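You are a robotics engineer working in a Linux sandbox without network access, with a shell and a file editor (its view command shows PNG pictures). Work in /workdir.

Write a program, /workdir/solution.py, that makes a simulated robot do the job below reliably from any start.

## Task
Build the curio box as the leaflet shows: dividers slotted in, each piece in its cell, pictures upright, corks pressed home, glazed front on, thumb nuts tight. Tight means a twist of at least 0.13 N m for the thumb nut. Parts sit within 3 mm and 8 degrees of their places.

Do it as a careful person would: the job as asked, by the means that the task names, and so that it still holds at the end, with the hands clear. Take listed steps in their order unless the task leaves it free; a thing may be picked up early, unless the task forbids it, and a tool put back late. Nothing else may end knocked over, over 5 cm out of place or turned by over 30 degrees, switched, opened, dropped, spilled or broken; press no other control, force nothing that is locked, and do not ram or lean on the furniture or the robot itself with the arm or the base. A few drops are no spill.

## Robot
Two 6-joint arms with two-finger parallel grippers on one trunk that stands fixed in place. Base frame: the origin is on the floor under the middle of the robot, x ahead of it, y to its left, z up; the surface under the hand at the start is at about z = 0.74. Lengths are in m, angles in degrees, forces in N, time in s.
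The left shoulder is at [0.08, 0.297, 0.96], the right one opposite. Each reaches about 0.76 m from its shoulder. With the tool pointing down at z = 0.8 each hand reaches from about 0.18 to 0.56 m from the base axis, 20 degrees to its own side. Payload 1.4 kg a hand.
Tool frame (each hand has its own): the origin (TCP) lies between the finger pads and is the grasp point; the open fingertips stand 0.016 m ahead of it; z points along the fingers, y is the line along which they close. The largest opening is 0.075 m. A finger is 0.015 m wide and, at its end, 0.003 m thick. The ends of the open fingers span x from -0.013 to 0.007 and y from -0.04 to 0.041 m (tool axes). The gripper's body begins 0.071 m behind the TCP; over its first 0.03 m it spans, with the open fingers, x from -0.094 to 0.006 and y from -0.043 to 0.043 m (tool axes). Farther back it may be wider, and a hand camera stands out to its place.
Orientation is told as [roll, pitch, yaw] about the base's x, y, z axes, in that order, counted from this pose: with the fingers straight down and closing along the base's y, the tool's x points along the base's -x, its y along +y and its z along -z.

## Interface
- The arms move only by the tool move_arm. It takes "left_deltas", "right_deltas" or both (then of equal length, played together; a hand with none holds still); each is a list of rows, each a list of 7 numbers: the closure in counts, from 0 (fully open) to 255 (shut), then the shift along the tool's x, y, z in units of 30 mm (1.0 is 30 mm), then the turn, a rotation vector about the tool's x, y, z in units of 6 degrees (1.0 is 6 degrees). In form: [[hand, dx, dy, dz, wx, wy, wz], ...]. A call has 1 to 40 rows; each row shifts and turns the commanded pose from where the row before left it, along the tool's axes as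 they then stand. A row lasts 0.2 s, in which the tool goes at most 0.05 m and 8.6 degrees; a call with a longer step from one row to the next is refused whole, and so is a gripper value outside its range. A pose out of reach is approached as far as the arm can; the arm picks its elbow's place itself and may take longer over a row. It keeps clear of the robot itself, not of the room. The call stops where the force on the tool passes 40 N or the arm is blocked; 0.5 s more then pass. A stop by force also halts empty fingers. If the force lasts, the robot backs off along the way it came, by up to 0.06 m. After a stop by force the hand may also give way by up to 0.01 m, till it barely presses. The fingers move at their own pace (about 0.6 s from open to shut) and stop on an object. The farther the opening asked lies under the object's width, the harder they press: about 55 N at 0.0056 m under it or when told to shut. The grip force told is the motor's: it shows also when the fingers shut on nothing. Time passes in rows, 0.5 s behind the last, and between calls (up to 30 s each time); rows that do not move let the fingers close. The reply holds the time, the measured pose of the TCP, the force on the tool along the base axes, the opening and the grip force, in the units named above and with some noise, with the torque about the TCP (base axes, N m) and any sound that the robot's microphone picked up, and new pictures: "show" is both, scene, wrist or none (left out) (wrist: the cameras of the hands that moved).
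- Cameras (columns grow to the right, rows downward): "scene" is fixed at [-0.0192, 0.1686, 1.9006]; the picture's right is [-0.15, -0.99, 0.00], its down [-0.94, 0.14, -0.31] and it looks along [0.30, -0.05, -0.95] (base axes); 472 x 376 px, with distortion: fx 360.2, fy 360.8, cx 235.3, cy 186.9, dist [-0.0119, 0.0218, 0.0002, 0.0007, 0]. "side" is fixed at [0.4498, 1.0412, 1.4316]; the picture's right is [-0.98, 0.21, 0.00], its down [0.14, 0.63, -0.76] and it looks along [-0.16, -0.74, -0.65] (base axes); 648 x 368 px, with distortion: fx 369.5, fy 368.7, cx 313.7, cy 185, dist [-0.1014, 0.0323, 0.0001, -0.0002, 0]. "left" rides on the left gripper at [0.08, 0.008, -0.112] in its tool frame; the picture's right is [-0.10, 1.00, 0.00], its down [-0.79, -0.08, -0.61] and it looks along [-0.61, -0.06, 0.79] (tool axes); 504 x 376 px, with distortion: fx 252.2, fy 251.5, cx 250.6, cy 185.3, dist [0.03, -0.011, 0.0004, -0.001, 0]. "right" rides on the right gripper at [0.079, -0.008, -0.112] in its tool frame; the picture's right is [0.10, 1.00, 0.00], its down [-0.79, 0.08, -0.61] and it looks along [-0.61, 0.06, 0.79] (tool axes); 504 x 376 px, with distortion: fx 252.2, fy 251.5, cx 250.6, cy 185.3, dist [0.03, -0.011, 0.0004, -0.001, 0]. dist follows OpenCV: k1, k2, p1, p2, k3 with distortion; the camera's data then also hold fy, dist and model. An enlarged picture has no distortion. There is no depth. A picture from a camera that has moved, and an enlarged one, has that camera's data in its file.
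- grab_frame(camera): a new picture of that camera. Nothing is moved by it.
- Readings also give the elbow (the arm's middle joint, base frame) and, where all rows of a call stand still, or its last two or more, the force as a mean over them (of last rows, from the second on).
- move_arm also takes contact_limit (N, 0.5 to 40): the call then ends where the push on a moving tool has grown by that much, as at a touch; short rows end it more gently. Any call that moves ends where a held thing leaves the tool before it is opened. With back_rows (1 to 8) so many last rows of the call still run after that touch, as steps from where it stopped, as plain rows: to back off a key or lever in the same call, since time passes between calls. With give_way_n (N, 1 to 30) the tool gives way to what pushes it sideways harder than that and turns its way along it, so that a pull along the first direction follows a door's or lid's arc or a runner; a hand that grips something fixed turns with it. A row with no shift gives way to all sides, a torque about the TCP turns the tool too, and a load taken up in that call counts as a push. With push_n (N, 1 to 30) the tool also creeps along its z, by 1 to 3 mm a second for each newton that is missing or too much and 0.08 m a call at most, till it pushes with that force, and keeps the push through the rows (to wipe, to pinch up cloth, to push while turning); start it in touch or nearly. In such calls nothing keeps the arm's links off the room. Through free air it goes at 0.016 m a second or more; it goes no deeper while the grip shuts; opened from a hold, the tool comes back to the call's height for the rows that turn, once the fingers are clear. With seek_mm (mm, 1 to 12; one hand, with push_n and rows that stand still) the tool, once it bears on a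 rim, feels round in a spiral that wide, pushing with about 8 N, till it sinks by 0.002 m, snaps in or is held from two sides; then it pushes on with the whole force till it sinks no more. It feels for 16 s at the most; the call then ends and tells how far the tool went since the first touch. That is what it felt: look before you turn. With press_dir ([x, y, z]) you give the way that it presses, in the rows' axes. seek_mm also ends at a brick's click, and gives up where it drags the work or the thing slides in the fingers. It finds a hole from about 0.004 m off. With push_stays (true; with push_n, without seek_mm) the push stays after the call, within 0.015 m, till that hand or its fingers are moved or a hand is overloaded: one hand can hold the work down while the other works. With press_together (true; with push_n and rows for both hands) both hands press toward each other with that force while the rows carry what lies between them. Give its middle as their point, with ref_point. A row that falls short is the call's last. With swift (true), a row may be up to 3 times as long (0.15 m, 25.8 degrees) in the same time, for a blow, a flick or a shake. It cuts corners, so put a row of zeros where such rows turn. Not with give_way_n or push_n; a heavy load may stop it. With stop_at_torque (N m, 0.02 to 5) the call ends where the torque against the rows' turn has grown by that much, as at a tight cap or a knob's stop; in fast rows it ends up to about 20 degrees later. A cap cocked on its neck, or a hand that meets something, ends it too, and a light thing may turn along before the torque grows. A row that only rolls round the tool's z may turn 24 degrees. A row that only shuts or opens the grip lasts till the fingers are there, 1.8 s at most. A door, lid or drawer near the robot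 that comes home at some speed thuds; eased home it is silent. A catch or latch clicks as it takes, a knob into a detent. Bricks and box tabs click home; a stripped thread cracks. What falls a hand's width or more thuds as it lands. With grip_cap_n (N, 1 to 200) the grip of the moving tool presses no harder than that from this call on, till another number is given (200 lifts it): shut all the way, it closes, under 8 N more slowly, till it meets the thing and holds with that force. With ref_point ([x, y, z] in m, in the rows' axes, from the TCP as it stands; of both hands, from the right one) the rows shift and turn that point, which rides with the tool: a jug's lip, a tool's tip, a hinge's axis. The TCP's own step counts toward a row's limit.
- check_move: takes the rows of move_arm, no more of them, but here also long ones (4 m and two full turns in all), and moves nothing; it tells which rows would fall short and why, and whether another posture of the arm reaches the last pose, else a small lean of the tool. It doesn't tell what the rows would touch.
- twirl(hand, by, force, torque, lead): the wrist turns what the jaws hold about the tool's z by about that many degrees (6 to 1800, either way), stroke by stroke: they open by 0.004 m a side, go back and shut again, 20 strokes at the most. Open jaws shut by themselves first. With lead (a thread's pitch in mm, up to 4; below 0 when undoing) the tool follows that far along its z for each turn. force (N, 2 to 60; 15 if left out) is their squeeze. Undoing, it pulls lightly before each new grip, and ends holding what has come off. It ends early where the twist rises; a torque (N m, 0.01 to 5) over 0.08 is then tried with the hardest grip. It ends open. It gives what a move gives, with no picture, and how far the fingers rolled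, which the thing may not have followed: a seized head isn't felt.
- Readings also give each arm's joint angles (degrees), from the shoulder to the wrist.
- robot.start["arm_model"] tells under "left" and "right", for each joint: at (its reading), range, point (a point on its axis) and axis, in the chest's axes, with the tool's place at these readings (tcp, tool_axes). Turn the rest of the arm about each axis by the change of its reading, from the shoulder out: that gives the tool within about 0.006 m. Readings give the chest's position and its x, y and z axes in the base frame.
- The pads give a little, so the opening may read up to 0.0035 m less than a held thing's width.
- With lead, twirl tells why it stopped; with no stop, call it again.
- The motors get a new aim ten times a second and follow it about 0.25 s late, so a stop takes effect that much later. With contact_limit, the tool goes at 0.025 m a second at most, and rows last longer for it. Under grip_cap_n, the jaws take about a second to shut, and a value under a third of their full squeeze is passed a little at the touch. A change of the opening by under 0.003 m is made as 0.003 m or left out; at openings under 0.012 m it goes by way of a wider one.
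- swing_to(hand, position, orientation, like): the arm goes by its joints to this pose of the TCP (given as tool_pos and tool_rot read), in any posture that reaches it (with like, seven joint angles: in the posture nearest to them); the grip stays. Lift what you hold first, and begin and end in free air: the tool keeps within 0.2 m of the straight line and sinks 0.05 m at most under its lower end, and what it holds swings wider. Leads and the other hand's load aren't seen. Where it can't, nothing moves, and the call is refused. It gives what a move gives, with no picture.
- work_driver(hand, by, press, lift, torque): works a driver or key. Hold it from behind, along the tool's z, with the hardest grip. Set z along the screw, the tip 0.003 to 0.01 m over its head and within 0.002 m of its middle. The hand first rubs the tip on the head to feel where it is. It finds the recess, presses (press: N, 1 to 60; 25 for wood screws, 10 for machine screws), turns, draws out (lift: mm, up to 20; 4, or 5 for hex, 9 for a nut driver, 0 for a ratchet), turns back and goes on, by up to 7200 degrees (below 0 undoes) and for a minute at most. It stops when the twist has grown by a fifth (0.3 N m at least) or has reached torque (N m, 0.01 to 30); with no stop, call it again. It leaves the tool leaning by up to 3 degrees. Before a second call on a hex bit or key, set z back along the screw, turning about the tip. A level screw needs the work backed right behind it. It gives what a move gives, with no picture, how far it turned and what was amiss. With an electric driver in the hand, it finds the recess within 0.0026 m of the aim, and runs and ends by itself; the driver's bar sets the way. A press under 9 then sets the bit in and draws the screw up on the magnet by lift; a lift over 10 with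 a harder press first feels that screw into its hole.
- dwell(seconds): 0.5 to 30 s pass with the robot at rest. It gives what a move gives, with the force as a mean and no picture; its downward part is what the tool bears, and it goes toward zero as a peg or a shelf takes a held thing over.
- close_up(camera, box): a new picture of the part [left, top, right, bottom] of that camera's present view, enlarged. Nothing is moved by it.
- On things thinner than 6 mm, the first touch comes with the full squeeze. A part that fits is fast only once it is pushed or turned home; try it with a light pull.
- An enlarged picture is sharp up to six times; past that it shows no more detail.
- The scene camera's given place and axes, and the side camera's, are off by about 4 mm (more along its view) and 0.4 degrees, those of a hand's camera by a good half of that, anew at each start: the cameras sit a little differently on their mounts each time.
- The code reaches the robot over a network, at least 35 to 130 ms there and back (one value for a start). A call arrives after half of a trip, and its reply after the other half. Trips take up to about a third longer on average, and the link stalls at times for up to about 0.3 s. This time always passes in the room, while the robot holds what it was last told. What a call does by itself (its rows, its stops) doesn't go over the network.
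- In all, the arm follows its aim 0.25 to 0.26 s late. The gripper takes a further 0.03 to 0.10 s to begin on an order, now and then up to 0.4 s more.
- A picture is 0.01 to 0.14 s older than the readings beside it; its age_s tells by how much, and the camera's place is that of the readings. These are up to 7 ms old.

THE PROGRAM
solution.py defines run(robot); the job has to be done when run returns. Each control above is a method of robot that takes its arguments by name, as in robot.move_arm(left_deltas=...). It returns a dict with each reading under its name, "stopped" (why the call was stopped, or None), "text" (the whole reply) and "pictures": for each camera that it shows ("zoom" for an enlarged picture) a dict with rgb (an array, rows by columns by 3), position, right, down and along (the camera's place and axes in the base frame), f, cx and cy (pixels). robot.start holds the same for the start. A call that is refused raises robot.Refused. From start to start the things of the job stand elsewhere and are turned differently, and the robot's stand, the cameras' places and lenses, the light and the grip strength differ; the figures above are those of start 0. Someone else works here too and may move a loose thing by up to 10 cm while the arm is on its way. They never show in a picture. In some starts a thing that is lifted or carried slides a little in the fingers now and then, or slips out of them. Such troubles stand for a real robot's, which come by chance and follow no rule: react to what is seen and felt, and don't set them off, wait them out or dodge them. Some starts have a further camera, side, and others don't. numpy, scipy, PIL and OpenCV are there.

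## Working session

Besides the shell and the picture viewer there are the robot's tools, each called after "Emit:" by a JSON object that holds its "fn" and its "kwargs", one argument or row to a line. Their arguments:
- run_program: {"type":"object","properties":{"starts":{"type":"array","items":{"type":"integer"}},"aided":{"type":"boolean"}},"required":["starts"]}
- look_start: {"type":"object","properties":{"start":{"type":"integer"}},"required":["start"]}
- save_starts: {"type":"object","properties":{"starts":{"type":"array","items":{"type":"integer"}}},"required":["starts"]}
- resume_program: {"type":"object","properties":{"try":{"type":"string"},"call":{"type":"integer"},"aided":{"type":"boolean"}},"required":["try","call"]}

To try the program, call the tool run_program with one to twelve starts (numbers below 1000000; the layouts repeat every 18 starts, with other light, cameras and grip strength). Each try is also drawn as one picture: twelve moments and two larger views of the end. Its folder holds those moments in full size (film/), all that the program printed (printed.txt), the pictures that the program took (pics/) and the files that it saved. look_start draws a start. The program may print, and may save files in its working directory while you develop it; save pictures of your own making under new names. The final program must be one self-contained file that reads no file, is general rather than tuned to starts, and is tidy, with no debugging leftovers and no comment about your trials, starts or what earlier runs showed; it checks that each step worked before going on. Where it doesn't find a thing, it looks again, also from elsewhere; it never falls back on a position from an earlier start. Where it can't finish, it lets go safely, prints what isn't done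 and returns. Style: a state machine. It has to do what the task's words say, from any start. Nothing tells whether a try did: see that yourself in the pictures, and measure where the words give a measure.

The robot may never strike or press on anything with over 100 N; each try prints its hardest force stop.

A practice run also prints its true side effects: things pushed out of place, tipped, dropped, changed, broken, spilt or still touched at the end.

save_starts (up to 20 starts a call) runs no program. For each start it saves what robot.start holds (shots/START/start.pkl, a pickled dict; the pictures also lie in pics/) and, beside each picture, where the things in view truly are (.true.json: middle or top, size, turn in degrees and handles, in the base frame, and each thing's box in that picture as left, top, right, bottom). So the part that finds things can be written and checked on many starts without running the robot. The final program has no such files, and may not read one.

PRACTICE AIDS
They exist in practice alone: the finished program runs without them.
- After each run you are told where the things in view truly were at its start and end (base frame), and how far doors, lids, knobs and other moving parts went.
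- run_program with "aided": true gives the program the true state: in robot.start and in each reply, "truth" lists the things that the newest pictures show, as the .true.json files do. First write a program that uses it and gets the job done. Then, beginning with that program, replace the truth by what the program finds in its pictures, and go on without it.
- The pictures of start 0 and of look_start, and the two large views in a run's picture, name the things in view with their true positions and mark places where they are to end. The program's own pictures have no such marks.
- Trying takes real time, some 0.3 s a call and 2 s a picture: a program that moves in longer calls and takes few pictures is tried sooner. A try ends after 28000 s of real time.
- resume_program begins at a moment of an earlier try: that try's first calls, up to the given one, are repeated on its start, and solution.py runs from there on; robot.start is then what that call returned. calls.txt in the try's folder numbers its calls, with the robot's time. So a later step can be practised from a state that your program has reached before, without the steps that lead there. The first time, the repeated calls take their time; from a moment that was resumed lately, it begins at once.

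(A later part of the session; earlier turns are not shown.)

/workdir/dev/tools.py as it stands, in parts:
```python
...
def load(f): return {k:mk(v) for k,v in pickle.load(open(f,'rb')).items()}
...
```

```bash
cd /workdir; grep -v "^    kept\|  view\|fingers\|  lift\|truth" runs/036_start1/log.txt | sed -n 1,75p | cut -c1-210
```

```text
== survey long divider call 0 t 0 cpu 1 mem 105
find_case 0.85 0.78 [1.7 0.1 12.2 | 0.0 -0.0 0.9] [1.7 0.1 12.2 | 0.0 -0.0 0.9]
assign 15 () [0.7 0.9 0.9]
== calibrate long divider call 19 t 7 cpu 5 mem 249
    TEXT 32 stopped in row 15 (left hand): the arm was blocked; the commanded pose is now the measured one
TROUBLE long divider the left arm stopped: stopped in row 15 (left hand): the arm was blocked; the commanded pose is now the measured one
== recover long divider call 32 t 43 cpu 9 mem 249
== survey long divider call 32 t 43 cpu 9 mem 249
    TEXT 33 left hand out of reach, approached as far as the arm can: row 8 (row 8: joint 4 at its end (1 is at the shoulder); short by 0.011 m and 1.0 degrees)
TROUBLE long divider the left arm stopped: it fell short
== recover long divider call 33 t 46 cpu 9 mem 249
== survey long divider call 33 t 46 cpu 9 mem 249
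    TEXT 34 left hand out of reach, approached as far as the arm can: row 8 (row 8: joint 4 at its end (1 is at the shoulder); short by 0.034 m and 4.0 degrees)
TROUBLE long divider the left arm stopped: it fell short
== recover long divider call 34 t 48 cpu 10 mem 249
== survey long divider call 34 t 48 cpu 10 mem 249
    TEXT 35 left hand out of reach, approached as far as the arm can: row 4 (row 4: joint 4 at its end (1 is at the shoulder); short by 0.013 m and 2.0 degrees)
TROUBLE long divider the left arm stopped: it fell short
== recover long divider call 35 t 49 cpu 10 mem 249
== survey long divider call 35 t 49 cpu 10 mem 249
    TEXT 36 left hand out of reach, approached as far as the arm can: row 2 (row 2: joint 4 at its end (1 is at the shoulder); short by 0.012 m and 2.0 degrees)
TROUBLE long divider the left arm stopped: it fell short
== recover long divider call 36 t 50 cpu 10 mem 249
== survey long divider call 36 t 50 cpu 10 mem 249
find_case 0.85 0.78 [0.3 1.6 -0.0 | 0.0 -0.0 -0.0] [0.1 -0.0 -0.0 | 0.0 -0.0 -0.0]
assign 15 () [0.8 0.9 0.9]
== calibrate long divider call 54 t 51 cpu 13 mem 254
calibrated [0.4 3.8 0.0 | 0.0 0.0 -0.2] [-11.9 -16.2 14.5 -152.6 5.3 -65.5 0.2 1.8 7.9 -15.9 1.9 1.7 -1.7 -5.5 -1.7 -1.6 0.5 0.3 -2.9 -3.6] [-18.2 -6.9 -2.0 -8.8 -12.3 -19.2 0.3 0.2 7.4 5.6 -0.8 0.8 -9.3 3.1 -0
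== choose long divider call 85 t 114 cpu 17 mem 254
  route [692.9 -341.9] (12.03 right False 20.00 3.76 -34.00)
== approach long divider call 86 t 114 cpu 18 mem 254
  rack 0.81 312 [-1.1 -0.6 0.8 | 0.0 -0.0 -0.1]
  hover 0.87 94 [-0.2 -0.0 -0.1 | -0.0 -0.0 0.1]
== grip long divider call 89 t 118 cpu 19 mem 254
  at grip [1.1 0.8 0.6 | -0.1 0.0 0.1] [-1.4 -0.1 0.3]
  shut 4.60 53.60 [0.6 1.8 -1.9 | -0.6 0.3 1.0] [-2.2 0.0 3.3]
  firm 2.40 (([686.0 -325.0 42.0] 24) ([672.0 -244.0 26.0] 6) ([650.0 -403.0 26.0] 5) ([627.0 -319.0 23.0] 6))
== insert long divider call 111 t 133 cpu 19 mem 254
  over [0.3 -0.7 0.3 | 0.1 0.0 0.0] (0.83 552)
helper 47 0.98
  large 0.72 305 [-0.8 -1.6 1.2 | -0.7 7.0 -0.2]
  look [5.8 2.3 71.0 | -0.5 -7.4 0.4] (0.76 594) [-6.6 -3.8 -1.5]
  large 0.83 320 [0.1 -0.2 0.1 | -0.1 0.0 0.2]
  look [3.4 5.2 42.2 | 0.1 1.2 -0.5] (0.82 479) [-1.4 -0.9 0.7]
  large 0.84 322 [0.2 -0.2 0.1 | -0.0 0.0 0.1]
  look [0.7 0.0 39.0 | 0.0 1.4 -0.1] (0.80 471) [1.1 0.4 -0.1]
  large 0.81 321 [0.0 -0.1 -0.1 | -0.1 -0.0 0.1]
  look [-2.5 0.9 45.8 | -0.0 1.7 -0.0] (0.82 463) [-0.1 -0.9 1.1]
  large 0.83 322 [-0.0 -0.0 0.0 | 0.0 0.0 0.0]
  look [-0.4 -0.9 40.5 | 0.2 1.3 -0.0] (0.82 468) [-5.1 -2.1 -0.8]
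  large 0.82 320 [0.2 -0.0 -0.0 | 0.0 0.0 0.1]
  look [-0.5 1.4 45.3 | 0.2 1.7 0.2] (0.83 475) [-0.2 -0.3 0.6]
  large 0.84 320 [-0.0 0.0 0.2 | -0.1 -0.0 0.0]
  look [-1.6 1.3 43.8 | 0.2 1.7 0.2] (0.82 473) [-0.1 -0.2 1.3]
  large 0.83 322 [-0.0 -0.0 -0.1 | 0.1 0.1 0.0]
  look [0.6 -0.8 40.4 | 0.1 1.3 0.1] (0.83 485) [5.4 3.0 0.4]
  large 0.83 319 [-0.2 -0.0 0.1 | -0.0 0.0 0.1]
  look [-1.1 -0.1 41.4 | 0.0 1.7 0.0] (0.83 488) [0.7 -0.7 0.7]
  large 0.85 320 [0.2 -0.0 -0.1 | 0.0 -0.0 0.0]
  look [-0.9 -0.4 35.7 | 0.1 1.8 -0.0] (0.84 469) [-0.6 0.3 1.5]
  large 0.85 322 [-0.1 0.0 0.1 | 0.0 -0.0 -0.0]
  look [-1.0 -0.0 33.5 | -0.0 0.9 0.0] (0.85 451) [-2.9 -1.3 1.3]
  large 0.66 320 [0.1 0.1 0.7 | 0.1 -0.8 -0.0]
  look [-2.4 1.7 31.0 | 0.6 1.3 0.0] (0.83 441) [-1.7 -1.8 1.4]
  large 0.63 323 [-0.0 0.2 -0.1 | -0.1 -1.0 -0.1]
  look [-5.6 2.9 28.8 | 0.8 2.5 0.2] (0.81 436) [-0.2 -2.4 2.4]
  large 0.33 321 [-0.0 0.0 -0.2 | 0.0 -0.3 -0.0]
  look [-4.7 2.5 25.4 | 0.5 1.4 -0.1] (0.77 448) [2.0 0.5 2.0]
  large 0.36 321 [-0.3 0.0 -0.3 | -0.0 -0.3 -0.1]
  look [-5.0 2.8 23.1 | 0.4 1.3 -0.1] (0.74 447) [-0.5 -0.8 3.4]
  large 0.26 321 [-0.5 0.0 0.4 | -0.1 -0.2 -0.1]
  look [-4.7 2.5 19.0 | 0.4 1.3 -0.1] (0.72 428) [2.7 0.8 2.4]
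  large 0.24 317 [-0.8 -0.0 -0.1 | -0.1 -0.1 -0.1]
  look [-4.7 2.4 16.9 | 0.4 1.2 -0.1] (0.74 417) [-1.0 -0.2 5.1]
  large 0.23 321 [-0.4 0.1 0.8 | -0.2 -0.1 -0.1]
```

```bash
cd /workdir; tail -11 runs/036_start6/log.txt | cut -c1-200; tail -11 runs/036_start13/log.txt | cut -c1-200; cat runs/036_start{6,13}/log.txt | sed -e 's/.*(row [0-9]: //' -e 's/; short.*//' -e 's/^[-0-9. ]*//' | cut -c1-60 | sort | uniq -c | sort -rn | head
```

```text
lag [0.3 1.0 1.8 | 0.1 0.4 0.2]
swung [0.4 0.6 2.0 | 0.2 0.4 0.2] 27.10
lag [-0.9 0.6 -2.5 | 0.2 -0.2 0.1]
lag [2.5 0.9 -2.4 | 0.2 0.1 0.1]
swung [1.1 0.1 -1.0 | 0.2 0.2 0.1] 30.00
lag [-2.0 0.0 -0.3 | 0.2 0.0 0.1]
lag [-0.3 1.2 -0.4 | 0.2 0.3 -0.0]
swung [-0.6 0.4 -0.3 | 0.2 0.1 0.1] 32.90
lag [-3.0 0.3 -2.4 | 0.2 -0.1 0.1]
off [-7.5 -9.0 -0.8 | 0.1 -2.5 0.1]
lag [-0.5 -0.2 -0.8 | -0.1 -0.4 -0.0]
lag [0.9 -0.6 2.6 | -0.2 0.4 -0.1]
swung [0.7 -0.6 2.1 | -0.2 0.5 -0.1] 23.70
lag [-0.1 -0.4 -3.9 | -0.2 -0.3 -0.1]
lag [2.3 -0.6 -1.4 | -0.2 -0.0 -0.2]
swung [0.8 -0.9 -0.7 | -0.2 0.1 -0.1] 26.60
lag [-1.4 0.2 1.6 | -0.2 0.2 -0.1]
lag [2.5 -0.8 1.2 | -0.2 0.2 -0.1]
swung [-0.1 -0.8 -0.3 | -0.2 -0.1 -0.1] 29.40
lag [-0.2 -0.7 0.5 | -0.2 0.0 0.0]
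off [-6.0 -11.4 0.9 | 0.3 -2.4 0.0]
lag [-2.1 -1.3 -1.8 | 0.0 -0.4 -0.0]
    243 the arm would meet the robot's body
     42 every row is in reach
      1 swung [1.1 0.1 -1.0 | 0.2 0.2 0.1] 30.00
      1 swung [0.8 -0.9 -0.7 | -0.2 0.1 -0.1] 26.60
      1 swung [0.7 -0.6 2.1 | -0.2 0.5 -0.1] 23.70
      1 swung [0.4 0.6 2.0 | 0.2 0.4 0.2] 27.10
      1 swung [-0.6 0.4 -0.3 | 0.2 0.1 0.1] 32.90
      1 swung [-0.1 -0.8 -0.3 | -0.2 -0.1 -0.1] 29.40
      1 off [-7.5 -9.0 -0.8 | 0.1 -2.5 0.1]
      1 off [-6.0 -11.4 0.9 | 0.3 -2.4 0.0]
```

```bash
cd /workdir; sed -n 3,22p runs/036_start1/moves.txt | cut -c1-170; python3 - <<'EOF'
import pickle
s=pickle.load(open('/workdir/shots/1/start.pkl','rb'))
for j in s['arm_model']['left']['joints'] if 'joints' in s['arm_model']['left'] else s['arm_model']['left'].items(): print(j)
EOF
grep -h calibrated runs/03[36]*/log.txt | python3 -c "
import sys,re
for l in sys.stdin:
    g=re.findall(r'\[([^\]]*)\]',l)
    print(*[[round(float(v)*0.0573,1) for v in x.split()[:6]] for x in g[1:3]])"
```

```text
20 l 23 c0  p [464.1 25.9 111.8] lag [2.3 0.1 -1.6] q [34.0 43.1 0.0 74.6 41.8 89.7 0.1] F [-6.2 4.9 -0.2] w 75.0 0.0
22 l 7 c0  p [440.7 151.1 101.9] lag [-0.9 1.8 1.0] q [18.3 14.6 0.0 132.1 -7.3 71.1 -50.8] F [1.5 -0.8 -1.0] w 75.0 0.0
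24 l 8 c0  p [527.2 166.3 106.5] lag [2.8 1.3 1.7] q [7.5 58.8 0.0 49.6 77.3 50.7 -98.1] F [-0.7 -0.3 0.3] w 75.0 0.1
26 l 19 c0  p [394.5 -90.4 103.9] lag [-0.7 2.3 -0.2] q [59.4 61.6 0.0 47.2 63.2 133.3 50.3] F [-3.8 9.9 0.0] w 75.0 0.1
28 l 6 c0  p [392.5 48.8 88.6] lag [-1.8 -0.3 0.0] q [46.4 26.9 0.0 111.6 22.7 127.5 75.7] F [2.5 -3.8 -1.7] w 75.0 0.1
30 l 23 c0  p [485.7 179.2 87.2] lag [0.0 1.8 -1.4] q [6.0 38.1 0.0 92.5 44.8 49.3 -102.8] F [1.6 -0.4 1.6] w 75.0 0.1
32 l 15 c0  p [499.1 41.4 113.6] lag [-15.2 6.0 -25.4] q [22.9 75.6 0.0 14.7 83.4 72.2 22.3] F [-1.3 0.4 1.4] w 75.0 0.1
33 l 22 c0  p [493.5 356.5 184.2] lag [-392.3 163.9 85.9] q [-12.1 53.0 0.0 41.3 86.1 81.4 14.7] F [7.0 2.0 1.1] w 75.0 0.0
34 l 13 c0  p [288.4 533.6 246.3] lag [-187.2 -13.2 23.8] q [-47.6 26.5 0.0 71.3 86.6 87.7 6.1] F [-3.7 -3.9 -2.8] w 75.0 0.0
35 l 5 c0  p [146.7 535.8 261.0] lag [-45.5 -15.4 9.1] q [-69.4 12.0 0.0 88.4 87.3 91.0 1.2] F [-0.8 -0.5 -1.9] w 75.0 0.0
36 l 2 c0  p [112.1 523.9 265.5] lag [-10.9 -3.5 4.6] q [-75.8 7.3 0.0 92.8 87.4 91.3 -0.8] F [-1.2 -0.6 -1.9] w 75.0 0.1
55 l 21 c0  p [454.8 51.2 99.5] lag [2.2 -0.4 0.2] q [32.5 47.2 0.0 69.3 51.5 89.6 -4.7] F [-6.9 4.7 0.2] w 75.0 0.0
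57 l 7 c0  p [427.7 165.1 78.5] lag [1.2 1.7 1.6] q [17.2 17.9 0.0 129.0 1.4 71.0 -54.8] F [4.2 -2.5 -2.1] w 75.0 0.0
59 l 17 c0  p [393.5 48.3 87.8] lag [-0.2 1.5 -2.2] q [46.0 27.8 0.0 109.8 25.3 126.9 78.0] F [3.9 -2.9 -0.4] w 75.0 0.1
61 l 7 c0  p [396.1 -57.3 106.3] lag [-0.6 -0.1 -4.2] q [57.3 64.6 0.0 41.3 73.4 132.7 44.9] F [-0.2 2.5 -0.1] w 75.0 0.0
63 l 16 c0  p [482.2 182.6 97.5] lag [-2.0 1.0 -2.2] q [4.2 51.4 0.0 68.1 64.9 46.7 -59.1] F [4.5 1.1 0.4] w 75.0 0.1
65 l 9 c0  p [396.6 120.9 83.7] lag [-0.8 0.1 0.4] q [37.2 18.3 0.0 128.0 1.0 107.8 -13.8] F [2.1 -1.8 -1.0] w 75.0 0.0
67 l 11 c0  p [491.7 104.5 81.7] lag [2.7 -0.4 -1.3] q [22.8 60.9 0.0 48.0 76.4 70.9 -82.9] F [0.9 -1.2 0.6] w 75.0 0.0
69 l 14 c0  p [418.6 118.5 116.6] lag [0.8 1.6 0.8] q [20.4 26.0 0.0 102.3 33.8 80.5 24.1] F [3.5 -0.6 -1.2] w 75.0 0.0
71 l 17 c0  p [100.1 518.7 262.4] lag [-0.4 1.1 6.6] q [-78.9 6.5 0.0 94.8 87.4 90.6 -1.6] F [0.2 -0.4 -0.9] w 75.0 0.0
('at', [47.62, 24.32, 0.0, 77.72, 78.26, 90.32, 47.37])
('range', [[-148.0, 173.0], [-88.0, 118.0], [0.0, 0.0], [2.0, 175.0], [-88.0, 88.0], [2.0, 178.0], [-118.0, 118.0]])
('point', [[0.06, 0.3, -0.0409], [0.0735, 0.2852, 0.0], [0.0735, 0.2852, 0.0], [0.1467, 0.2049, 0.2406], [0.3167, 0.0187, 0.2482], [0.3431, -0.0102, 0.174], [0.3165, 0.0192, 0.1389]])
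('axis', [[0.0, 0.0, -1.0], [0.7387, 0.6741, 0.0], [0.0, 0.0, 0.0], [0.7387, 0.6741, 0.0], [0.7387, 0.6741, 0.0], [0.6741, -0.7387, -0.0051], [-0.0007, -0.0076, 1.0]])
('slides', [False, False, False, False, False, False, False])
('tcp', [0.2726, 0.0204, 0.0078])
('tool_axes', [[-1.0, 0.0044, -0.0006], [0.0044, 1.0, 0.0076], [0.0007, 0.0076, -1.0]])
[0.5, 0.2, 0.5, -0.7, -0.1, 1.8] [-0.1, -0.2, 0.3, 0.5, -0.8, -4.3]
[0.0, -0.2, 0.4, 1.0, -0.6, 0.9] [-0.0, -0.1, 0.3, 1.3, -0.8, -2.8]
[-0.5, 0.1, 0.5, -1.5, -3.1, 0.1] [0.3, 0.3, 0.2, -0.8, 1.3, 3.2]
[1.0, -0.2, 0.4, 3.0, 1.8, 1.0] [0.7, -0.1, -0.1, -5.7, -0.3, -0.8]
[-0.7, -0.9, 0.8, -8.7, 0.3, -3.8] [-1.0, -0.4, -0.1, -0.5, -0.7, -1.1]
[-1.0, 0.5, -0.7, 3.4, -1.3, -3.9] [-0.3, 0.0, 0.8, 3.8, -0.5, -3.1]
[2.4, 0.2, 0.2, -0.7, 3.3, -2.8] [3.7, -2.1, 1.5, -4.9, -0.0, 1.3]
[-0.3, -0.1, 0.3, 5.5, 0.2, -4.2] [0.9, -0.5, 0.0, 1.6, 3.0, -1.6]
[-0.5, -0.5, 0.2, 2.1, -1.6, 0.8] [0.1, -0.0, 0.7, 1.1, -0.3, 1.0]
[-0.3, 0.2, -0.1, 1.5, -0.0, 2.6] [-1.2, -0.3, 0.3, 1.6, -2.6, 3.9]
[0.6, -0.2, 0.6, 0.3, 0.8, -2.2] [-0.2, -0.2, 0.2, 1.3, -1.8, -1.3]
[-0.4, -0.4, -0.2, -0.9, -1.8, -0.7] [0.3, 0.1, 0.3, 1.2, 0.1, -0.9]
```

```bash
cd /workdir; ls; wc -l src/*.py dev/hooks.py; cat dev/build.sh; cat dev/config.json
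```

```text
__pycache__
dev
exp
mont.py
pics
runs
shots
solution.py
src
start0
v
   188 src/p1_geometry.py
   326 src/p2_vision.py
   112 src/p3_models.py
   218 src/p4_arm.py
   121 src/p5_space.py
   198 src/p6_parts.py
   167 src/p7_survey.py
   254 src/p8_bench.py
   147 src/p9_insert.py
    88 src/pa_fasten.py
   419 src/pb_job.py
   106 dev/hooks.py
  2344 total
#!/bin/bash
cd /workdir; cat src/p*.py dev/hooks.py > dev/lib.py
cat dev/lib.py "$@" > solution.py
python3 -m py_compile solution.py
{"pinch": {"1":[6,"cap",6],"9":[6,"cap",10],"3":[8,"ask",2.5],"5":[6,"ask",2.5],"12":[5,"cap",10],"16":[8,"cap",4],"17":[7,"ask",2.0],"7":[7,"cap",6]},
 "only": {"all":["divider"],"5":["divider","green jar"],"12":["divider","bee"],"16":["divider","bee","blue jar"],"17":["divider","watch"],"4":["divider","bee"]},
 "press": {"5":3,"12":3,"16":4,"17":2.5}, "until": 620}
```

```bash
cd /workdir; cat src/p1*.py src/p2*.py
```

```text
"""Builds the curio box: dividers, jars, corks, reels, picture blocks, glazed front, thumb nuts.

The hand cameras are fitted to a model of the case, which gives the arms' true poses. Each part is
found, gripped, measured in the fingers, brought over its place, felt in and checked. The job runs
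as a state machine (class Job). Lengths are in metres and angles in radians unless named otherwise.
"""
import functools
import itertools
from typing import NamedTuple

import cv2
import numpy as np
from scipy.optimize import linear_sum_assignment
from scipy.spatial import ConvexHull, cKDTree
from scipy.spatial.transform import Rotation

cv2.setNumThreads(1)

MM = 1e-3
DEG = np.pi / 180
TABLE_Z = 0.74
UP = np.array([0.0, 0.0, 1.0])


class Trouble(Exception):
    """A step can't go on as planned."""


# ---------------------------------------------------------------------------------------------
# Poses (4 x 4 matrices)

def rot(vector):
    return cv2.Rodrigues(np.asarray(vector, float))[0]


def rotvec(R):
    return Rotation.from_matrix(R).as_rotvec()


def rot_x(a):
    return np.array([[1, 0, 0], [0, np.cos(a), -np.sin(a)], [0, np.sin(a), np.cos(a)]])


def rot_y(a):
    return np.array([[np.cos(a), 0, np.sin(a)], [0, 1, 0], [-np.sin(a), 0, np.cos(a)]])


def rot_z(a):
    return np.array([[np.cos(a), -np.sin(a), 0], [np.sin(a), np.cos(a), 0], [0, 0, 1]])


def frame(R=None, p=(0, 0, 0)):
    T = np.eye(4)
    T[:3, 3] = p
    if R is not None:
        T[:3, :3] = R
    return T


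def at(x=0.0, y=0.0, z=0.0, yaw=0.0):
    return frame(rot_z(yaw), (x, y, z))


def on_table(x, y, yaw=0.0):
    return at(x, y, TABLE_Z, yaw)


def inv(T):
    return frame(T[:3, :3].T, -T[:3, :3].T @ T[:3, 3])


def apply(T, points):
    return np.asarray(points, float) @ T[:3, :3].T + T[:3, 3]


def shifted(T, offset):
    return frame(T[:3, :3], T[:3, 3] + offset)


def raised(T, height):
    return shifted(T, UP * height)


def twist(six):
    return frame(rot(six[3:]), six[:3])


def untwist(T):
    return np.r_[T[:3, 3], rotvec(T[:3, :3])]


def blend(A, B, share):
    turn = rot(rotvec(A[:3, :3].T @ B[:3, :3]) * share)
    return frame(A[:3, :3] @ turn, A[:3, 3] + (B[:3, 3] - A[:3, 3]) * share)


def yaw_of(T):
    return np.arctan2(T[1, 0] - T[0, 1], T[0, 0] + T[1, 1])


def tilt_of(T):
    return np.arccos(np.clip(T[2, 2], -1, 1))


def toward(heading):
    return rot_z(heading)[:, 0]


def levelled(T):
    return on_table(*T[:2, 3], yaw_of(T))


def wrap(angle, period=2 * np.pi):
    return (angle + period / 2) % period - period / 2


def norm(v):
    return np.linalg.norm(v, axis=-1)


def unit(v):
    return v / np.maximum(norm(v), 1e-12)[..., None]


def gap_xy(A, B):
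    return norm(A[:2, 3] - B[:2, 3])


# ---------------------------------------------------------------------------------------------
# Arm kinematics. Joints: azimuth, shoulder, elbow, wrist pitch, wrist yaw, roll.

SIDES = ("left", "right")
SHOULDER = {"left": np.array([0.06, 0.3, 0.96]), "right": np.array([0.06, -0.3, 0.96])}
LINKS = np.array([[0.02, 0, 0], [0, 0, 0.264], [0.245, 0, 0.06], [0.074, 0, 0]])
WRIST_TO_TCP = np.array([0.044, 0, 0.1663])
FLANGE = np.array([[0.0, 0, 1], [0, 1, 0], [-1, 0, 0]])
DOWN = np.diag([-1.0, 1, -1])
JOINT_LOW = np.array([-140, -88, 14, -88, -88, -118]) * DEG
JOINT_HIGH = np.array([140, 118, 175, 88, 88, 118]) * DEG


def pointing(yaw, lean, bank=0.0):
    """Tool axes: fingers down, leant toward the heading `yaw`, banked along the closing line."""
    return rot_z(yaw) @ rot_x(bank) @ rot_y(-lean) @ DOWN


def forward(side, q):
    """The TCP's pose and the places of the joints."""
    R = rot_z(q[0])
    places = [SHOULDER[side]]
    for link, pitch in zip(LINKS, (0, q[1], q[2] - np.pi / 2, q[3])):
        R = R @ rot_y(pitch)
        places.append(places[-1] + R @ link)
    R = R @ rot_z(-q[4]) @ rot_x(q[5]) @ FLANGE
    return frame(R, places[-1] + R @ WRIST_TO_TCP), np.array(places)


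def inverse(side, T):
    """Joint angles for a TCP pose; beyond the reach, the elbow's angle falls under its limit."""
    wrist = apply(T, -WRIST_TO_TCP) - SHOULDER[side]
    azimuth = np.arctan2(wrist[1], wrist[0])
    M = rot_z(-azimuth) @ T[:3, :3] @ FLANGE.T
    swing, pitch = -np.arcsin(np.clip(M[1, 0], -1, 1)), np.arctan2(-M[2, 0], M[0, 0])
    rest = (rot_y(pitch) @ rot_z(-swing)).T @ M
    out = np.hypot(wrist[0], wrist[1]) - LINKS[0, 0] - LINKS[3, 0] * np.cos(pitch)
    high = wrist[2] + LINKS[3, 0] * np.sin(pitch)
    upper, fore, span = LINKS[1, 2], norm(LINKS[2]), np.hypot(out, high)
    inner = np.arccos(np.clip((upper**2 + span**2 - fore**2) / (2 * upper * span), -1, 1))
    bend = np.arccos(np.clip((span**2 - upper**2 - fore**2) / (2 * upper * fore), -1, 1))
    shoulder = np.pi / 2 - np.arctan2(high, out) - inner
    elbow = bend + np.arctan2(LINKS[2, 2], LINKS[2, 0]) - 5 * max(span - upper - fore, 0)
    return np.array([azimuth, shoulder, elbow, pitch - shoulder - elbow + np.pi / 2, swing,
                     np.arctan2(rest[2, 1], rest[1, 1])])


def slack(q):
    """How far the nearest joint is from its limit (the elbow counts less, as it nears its end fast)."""
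    room = np.minimum(q - JOINT_LOW, JOINT_HIGH - q)
    room[2] = (room[2] - 6 * DEG) * 0.5
    return room.min()


def gravity_torques(side, q):
    tool, places = forward(side, q)
    centres = np.vstack([(places[1:4] + places[2:5]) / 2, places[4], places[4] + 0.075 * tool[:3, 2]])
    weights = 9.81 * np.array([1.47, 0.98, 0.47, 0.4, 0.65])
    outward = rot_z(q[0])[:, 0]
    return np.array([weights[i:] @ ((centres[i:] - places[i + 1]) @ outward) for i in range(3)])


# ---------------------------------------------------------------------------------------------
# Solids, pictures and the fitting of models to edges

UNKNOWN = (np.nan,) * 3


class Box:
    """An upright box with the colours of its top and its sides; `step` spaces its edge points."""

    def __init__(self, low, high, top, side, step=6 * MM):
        self.low, self.high = np.minimum(low, high) * MM, np.maximum(low, high) * MM
        self.top, self.side, self.step = top, side, step
        self.outline = None

    def hit(self, origin, rays):
        a, b = (self.low - origin) / rays, (self.high - origin) / rays
        near = np.minimum(a, b)
        depth = near.max(1)
        return np.where((depth < np.maximum(a, b).min(1)) & (depth > 0), depth, np.inf), near.argmax(1) == 2

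    def edges(self, eye):
        if self.outline is None:
            points, ways = [np.zeros((0, 3))], [np.zeros((0, 3))]
            for k in range(3):
                i, j = (k + 1) % 3, (k + 2) % 3
                count = int(round((self.high[k] - self.low[k]) / self.step))
                for a, b in itertools.product((self.low, self.high), repeat=2) if count > 1 else ():
                    line = np.empty((count, 3))
                    line[:, k] = self.low[k] + (self.high[k] - self.low[k]) * (np.arange(count) + 0.5) / count
                    line[:, i], line[:, j] = a[i], b[j]
                    points.append(line)
                    ways.append(np.tile(np.eye(3)[k], (count, 1)))
            self.outline = np.vstack(points), np.vstack(ways)
        return self.outline

    def corners(self):
        return np.array(list(itertools.product(*zip(self.low, self.high))))


class Round:
    """An upright cylinder, tube (with `bore`) or cone (with `foot`, its lower radius)."""

    def __init__(self, x, y, radius, z0, z1, top, side, bore=0.0, foot=None, count=24):
        self.centre = np.array([x, y]) * MM
        self.radius, self.z0, self.z1, self.bore = radius * MM, z0 * MM, z1 * MM, bore * MM
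        self.foot = self.radius if foot is None else foot * MM
        self.top, self.side, self.count = top, side, count

    def hit(self, origin, rays):
        e = origin[:2] - self.centre
        a, b, c = (rays[:, :2] ** 2).sum(1), rays[:, :2] @ e, e @ e
        depth, on_top = np.full(len(rays), np.inf), np.zeros(len(rays), bool)
        for z, radius in ((self.z1, self.radius), (self.z0, self.foot)):
            t = (z - origin[2]) / rays[:, 2]
            square = a * t * t + 2 * b * t + c
            depth = np.where((t > 0) & (square < radius**2) & (square >= self.bore**2), np.minimum(t, depth), depth)
        cap = depth
        taper = (self.radius - self.foot) / (self.z1 - self.z0)
        walls = [(self.foot + taper * (origin[2] - self.z0), taper * rays[:, 2], -1)]
        for r, grow, sign in walls + [(self.bore, 0.0, 1)] * bool(self.bore):
            A, B = a - grow**2, b - r * grow
            root = B * B - A * (c - r * r)
            t = (sign * np.sqrt(np.abs(root)) - B) / A
            z = origin[2] + t * rays[:, 2]
            depth = np.where((root > 0) & (t > 0) & (z > self.z0) & (z < self.z1), np.minimum(t, depth), depth)
        return depth, depth == cap

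    def edges(self, eye):
        angle = np.arange(self.count) * 2 * np.pi / max(self.count, 1)
        out = np.c_[np.cos(angle), np.sin(angle), 0 * angle]
        rims = [(self.radius, self.z1)] + [(self.bore, self.z1)] * bool(self.bore)
        if self.z1 - self.z0 > 0.8 * MM:
            rims += [(self.foot, self.z0)] + [(self.bore, self.z0)] * bool(self.bore)
        points = [out * r + [*self.centre, z] for r, z in rims]
        ways = [np.cross(UP, out)] * len(rims)
        if self.z1 - self.z0 > 7 * MM and self.count:
            e = eye[:2] - self.centre
            spread = np.arccos(min(1.0, self.radius / norm(e)))
            share = (np.arange(8)[:, None] + 0.5) / 8
            for a in np.arctan2(e[1], e[0]) + np.array([spread, -spread]):
                low, high = (np.array([*(self.centre + r * np.array([np.cos(a), np.sin(a)])), z])
                             for r, z in ((self.foot, self.z0), (self.radius, self.z1)))
                points.append(low + share * (high - low))
                ways.append(np.tile(unit(high - low), (8, 1)))
        return np.vstack(points), np.vstack(ways)

    def corners(self):
        return np.array([[*(self.centre + r * np.array([np.cos(a), np.sin(a)])), z]
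                         for r, z in ((self.foot, self.z0), (self.radius, self.z1))
                         for a in np.arange(16) * np.pi / 8])


class Hull:
    """A convex body with eight corners, in the order of a box's."""

    def __init__(self, corners, colour=UNKNOWN, step=3 * MM):
        self.points = np.array(corners, float) * MM
        planes = np.unique(ConvexHull(self.points).equations.round(6), axis=0)
        self.normals, self.offsets = planes[:, :3], planes[:, 3]
        self.top = self.side = colour
        self.step = step

    def hit(self, origin, rays):
        toward = rays @ self.normals.T
        t = -(self.normals @ origin + self.offsets) / np.where(toward == 0, 1e-12, toward)
        enter, leave = np.where(toward < 0, t, 0).max(1), np.where(toward < 0, np.inf, t).min(1)
        return np.where((enter < leave) & (enter > 0), enter, np.inf), np.zeros(len(rays), bool)

    def edges(self, eye=None):
        points, ways = [], []
        for a, b in (self.points[[i, i | bit]] for i in range(8) for bit in (1, 2, 4) if not i & bit):
            count = int(norm(b - a) / self.step) + 1
            points.append(a + (b - a) * (np.arange(count)[:, None] + 0.5) / count)
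            ways.append(np.tile(unit(b - a), (count, 1)))
        return np.vstack(points), np.vstack(ways)

    def corners(self):
        return self.points


class Posed:
    """A solid that is moved to another pose."""

    def __init__(self, pose, solid):
        self.pose, self.solid, self.top, self.side = pose, solid, solid.top, solid.side

    def hit(self, origin, rays):
        return self.solid.hit(apply(inv(self.pose), origin), rays @ self.pose[:3, :3])

    def edges(self, eye):
        points, ways = self.solid.edges(apply(inv(self.pose), eye))
        return apply(self.pose, points), ways @ self.pose[:3, :3].T

    def corners(self):
        return apply(self.pose, self.solid.corners())


class Picture:
    """An undistorted picture with its camera's pose."""

    def __init__(self, data):
        self.rgb = data["rgb"]
        self.focal = np.array([data["f"], data.get("fy", data["f"])], float)
        self.centre = np.array([data["cx"], data["cy"]], float)
        u, _, v = np.linalg.svd(np.array([data["right"], data["down"], data["along"]], float).T)
        self.pose = self.told = frame(u @ v, data["position"])
        self.size = np.array(self.rgb.shape[1::-1])
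        if data.get("dist") is not None:
            K = np.array([[self.focal[0], 0, self.centre[0]], [0, self.focal[1], self.centre[1]], [0, 0, 1]])
            self.rgb = cv2.undistort(self.rgb, K, np.array(data["dist"], float))
        self.smooth, self.grains = cv2.GaussianBlur(self.rgb.astype(np.float32), (0, 0), 0.7), {}

    def grain(self, blur):
        """The direction of the edges, as a field of doubled angles that is longer where they are clear."""
        if blur not in self.grains:
            dx, dy = (cv2.Sobel(self.smooth, -1, *order, scale=1 / 8) for order in ((1, 0), (0, 1)))
            xx, xy, yy = ((a * b).sum(-1) for a, b in ((dx, dx), (dx, dy), (dy, dy)))
            field = np.dstack([xx - yy, 2 * xy]) / (xx + yy + 40)[..., None]
            self.grains[blur] = cv2.GaussianBlur(field, (0, 0), blur * 0.4)
        return self.grains[blur]

    def local(self, points):
        return (points - self.pose[:3, 3]) @ self.pose[:3, :3]

    def pixels(self, points):
        X = self.local(points)
        return X[..., :2] / np.maximum(X[..., 2:], 1e-3) * self.focal + self.centre

    def rays(self, pixels):
        flat = (pixels - self.centre) / self.focal
        return np.concatenate([flat, np.ones_like(flat[..., :1])], -1) @ self.pose[:3, :3].T

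    def inside(self, pixels, border=4):
        return ((pixels > border) & (pixels < self.size - 1 - border)).all(-1)

    def sample(self, pixels, image=None):
        pixels = pixels.astype(np.float32)
        return cv2.remap(self.smooth if image is None else image, pixels[..., 0], pixels[..., 1],
                         cv2.INTER_LINEAR, borderMode=cv2.BORDER_REPLICATE)


def cast(bodies, origin, rays):
    """Colour, depth and body number that each ray meets first. A body is (pose, solids)."""
    depth, colour = np.full(len(rays), np.inf), np.full((len(rays), 3), np.nan)
    which = np.full(len(rays), -1)
    with np.errstate(divide="ignore", invalid="ignore"):
        for number, (pose, solids) in enumerate(bodies):
            start, ways = apply(inv(pose), origin), rays @ pose[:3, :3]
            for solid in solids:
                t, on_top = solid.hit(start, ways)
                nearer = t < depth
                if nearer.any():
                    depth[nearer], which[nearer] = t[nearer], number
                    colour[nearer] = np.where(on_top[nearer, None], solid.top, solid.side)
    return colour, depth, which


class Edges:
    """The edge points of a model that a picture should show, each with the change of colour across it.

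    A `blind` view takes any change of colour, for close views of parts whose shading is not known.
    """

    def __init__(self, picture, pose, solids, scenery, blind=False):
        eye = picture.pose[:3, 3]
        outlines = [solid.edges(apply(inv(pose), eye)) for solid in solids]
        points, ways = (np.vstack(part) for part in zip(*outlines))
        world = apply(pose, points)
        pixels, depth = picture.pixels(world), picture.local(world)[:, 2]
        along = unit(picture.pixels(world + 1e-4 * ways @ pose[:3, :3].T) - pixels)
        index = np.flatnonzero((depth > 0.02) & picture.inside(pixels))
        normals, pixels = np.c_[-along[index, 1], along[index, 0]], pixels[index]
        probes = np.vstack([pixels + k * normals for k in (1.5, -1.5, 0.1, -0.1)])
        colour, seen, which = cast([(pose, solids)] + scenery, eye, picture.rays(probes))
        if blind:
            colour[(which != 0) & (seen > np.tile(depth[index], 4))] = -100
        colour, seen = colour.reshape(4, -1, 3), seen.reshape(4, -1)
        change = colour[0] - colour[1]
        keep = ((norm(change) > 45) & (seen[2:].min(0) > depth[index] - 1.5 * MM)
                & (norm(colour[:2] - colour[2:]).sum(0) < 1))
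        self.picture, self.index, self.points, self.normals = picture, index[keep], points[index[keep]], normals[keep]
        self.blind, self.change = blind, unit(change[keep])
        self.contrast = np.full(keep.sum(), 40.0) if blind else norm(change[keep])

    def strength(self, gradient, pick=slice(None)):
        """How strongly colour gradients (..., point, 3) run the expected way."""
        if self.blind:
            return norm(gradient)
        return np.maximum((gradient * self.change[pick]).sum(-1), 0) ** 3 / ((gradient**2).sum(-1) + 1e-3)

    def best_shift(self, pose, reach):
        """The shift in pixels, up to `reach`, that lays most points on fitting edges, and its score."""
        step = max(2.0, reach / 18)
        pick = slice(None, None, 1 + len(self.points) // 250)
        grid = np.array(list(itertools.product(np.arange(-reach, reach + 0.1, step), repeat=2)))
        grid = grid[norm(grid) <= reach]
        pixels, normals = self.picture.pixels(apply(pose, self.points[pick]))[None] + grid[:, None], self.normals[pick]
        if self.blind:
            doubled = np.c_[normals[:, 0] ** 2 - normals[:, 1] ** 2, 2 * normals.prod(1)]
            score = (self.picture.sample(pixels, self.picture.grain(step)) * doubled).sum(-1).mean(1)
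        else:
            image = cv2.GaussianBlur(self.picture.smooth, (0, 0), step * 0.6)
            gradient = self.picture.sample(pixels + normals / 2, image) - self.picture.sample(pixels - normals / 2, image)
            score = np.tanh(self.strength(gradient, pick) * step**0.5 / (self.contrast[pick] * 0.12)).mean(1)
        score = score * (1 - 0.1 * (norm(grid) / reach) ** 2)
        return score.max(), grid[score.argmax()]

    def measure(self, pose, reach):
        """Finds each point's edge within `reach` pixels along its normal."""
        pixels = self.picture.pixels(apply(pose, self.points))
        offsets = np.arange(-reach - 1, reach + 1.01, 0.5)
        line = pixels[None] + offsets[:, None, None] * self.normals
        aside, spread = self.normals[:, ::-1] * [1, -1], (-3, -1.5, 0, 1.5, 3) if self.blind else (-1, 0, 1)
        profile = sum(self.picture.sample(line + k * aside) for k in spread) / len(spread)
        power, offsets = self.strength(profile[2:] - profile[:-2]), offsets[1:-1]
        peaks = power[1:-1] * (power[1:-1] >= power[:-2]) * (power[1:-1] > power[2:])
        liking = np.minimum(peaks, 0.3 * self.contrast) * np.exp(-0.5 * (offsets[1:-1, None] / reach) ** 2)
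        j, i = liking.argmax(0), np.arange(len(pixels))
        a, b, c = power[j, i], power[j + 1, i], power[j + 2, i]
        fine = np.clip(0.25 * (a - c) / np.minimum(a - 2 * b + c, -1e-6), -0.5, 0.5)
        self.found = pixels + (offsets[j + 1] + fine)[:, None] * self.normals
        self.weight = np.clip(peaks[j, i] / (0.15 * self.contrast), 0, 1) * (peaks[j, i] > (2.5 if self.blind else 4))

    def linearise(self, pose, axes):
        """Distances to the found edges, and their change with a twist in the frame `axes`."""
        picture, world = self.picture, apply(pose, self.points)
        X, scaled = picture.local(world), self.normals * picture.focal
        slope = np.c_[scaled, -(scaled * X[:, :2]).sum(1) / X[:, 2]] / X[:, 2:]
        slope = slope @ picture.pose[:3, :3].T @ axes[:3, :3]
        miss = ((self.found - picture.pixels(world)) * self.normals).sum(1)
        return miss, np.c_[slope, np.cross(apply(inv(axes), world), slope)]


class Fit:
    """Fits a model's pose to pictures. `sigma` tells how far it may shift and turn in the frame `axes`.

    With `reach`, the first picture is searched that many pixels around the pose and its `variants`.
    """

    def __init__(self, pictures, pose, solids, scenery, sigma, axes=None, reach=0, rounds=(6, 4, 3, 2, 2),
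                 blind=False, variants=()):
        self.pose, self.score, self.count, self.information = pose, 0.0, 0, np.zeros((6, 6))
        self.views, self.start = [], pose
        self.axes = axes = pose if axes is None else axes
        prior = np.diag(np.asarray(sigma, float) ** -2)
        moved = np.zeros(6)
        if reach:
            moved = self.first_guess(Edges(pictures[0], pose, solids, scenery, blind), prior, reach, variants)
        for number, width in enumerate(rounds):
            self.pose = self.posed(moved)
            if number in (0, 2):
                views = (Edges(picture, self.pose, solids, scenery, blind) for picture in pictures)
                self.views = [view for view in views if len(view.points)]
                if sum(len(view.points) for view in self.views) < 10:
                    return
            for view in self.views:
                view.measure(self.pose, width)
            sure = np.concatenate([view.weight for view in self.views])
            for step in range(4):
                miss, slope = (np.concatenate(part) for part in
                               zip(*(view.linearise(self.pose, axes @ twist(moved)) for view in self.views)))
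                weight = sure / (1 + (miss / (0.3 * width / (1 + 0.5 * step) + 0.2)) ** 2) ** 2
                self.information = slope.T @ (slope * weight[:, None])
                change = np.linalg.solve(self.information + prior, slope.T @ (weight * miss) - prior @ moved)
                moved = untwist(twist(moved) @ twist(change))
                self.pose = self.posed(moved)
        self.count = len(miss)
        self.score = np.mean((sure > 0.3) & (np.abs(miss) < 1.2))

    def posed(self, moved):
        return self.axes @ twist(moved) @ inv(self.axes) @ self.start

    def first_guess(self, view, prior, reach, variants):
        if len(view.points) < 10:
            return np.zeros(6)
        (_, shift), pose = max(((view.best_shift(pose, reach), pose) for pose in (self.start, *variants)),
                               key=lambda option: option[0][0])
        view.found = view.picture.pixels(apply(pose, view.points)) + shift
        moved = untwist(inv(self.axes) @ pose @ inv(self.start) @ self.axes)
        for _ in range(3):
            miss, slope = view.linearise(self.posed(moved), self.axes @ twist(moved))
            change = np.linalg.solve(slope.T @ slope + prior, slope.T @ miss - prior @ moved)
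            moved = untwist(twist(moved) @ twist(change))
        return moved
```

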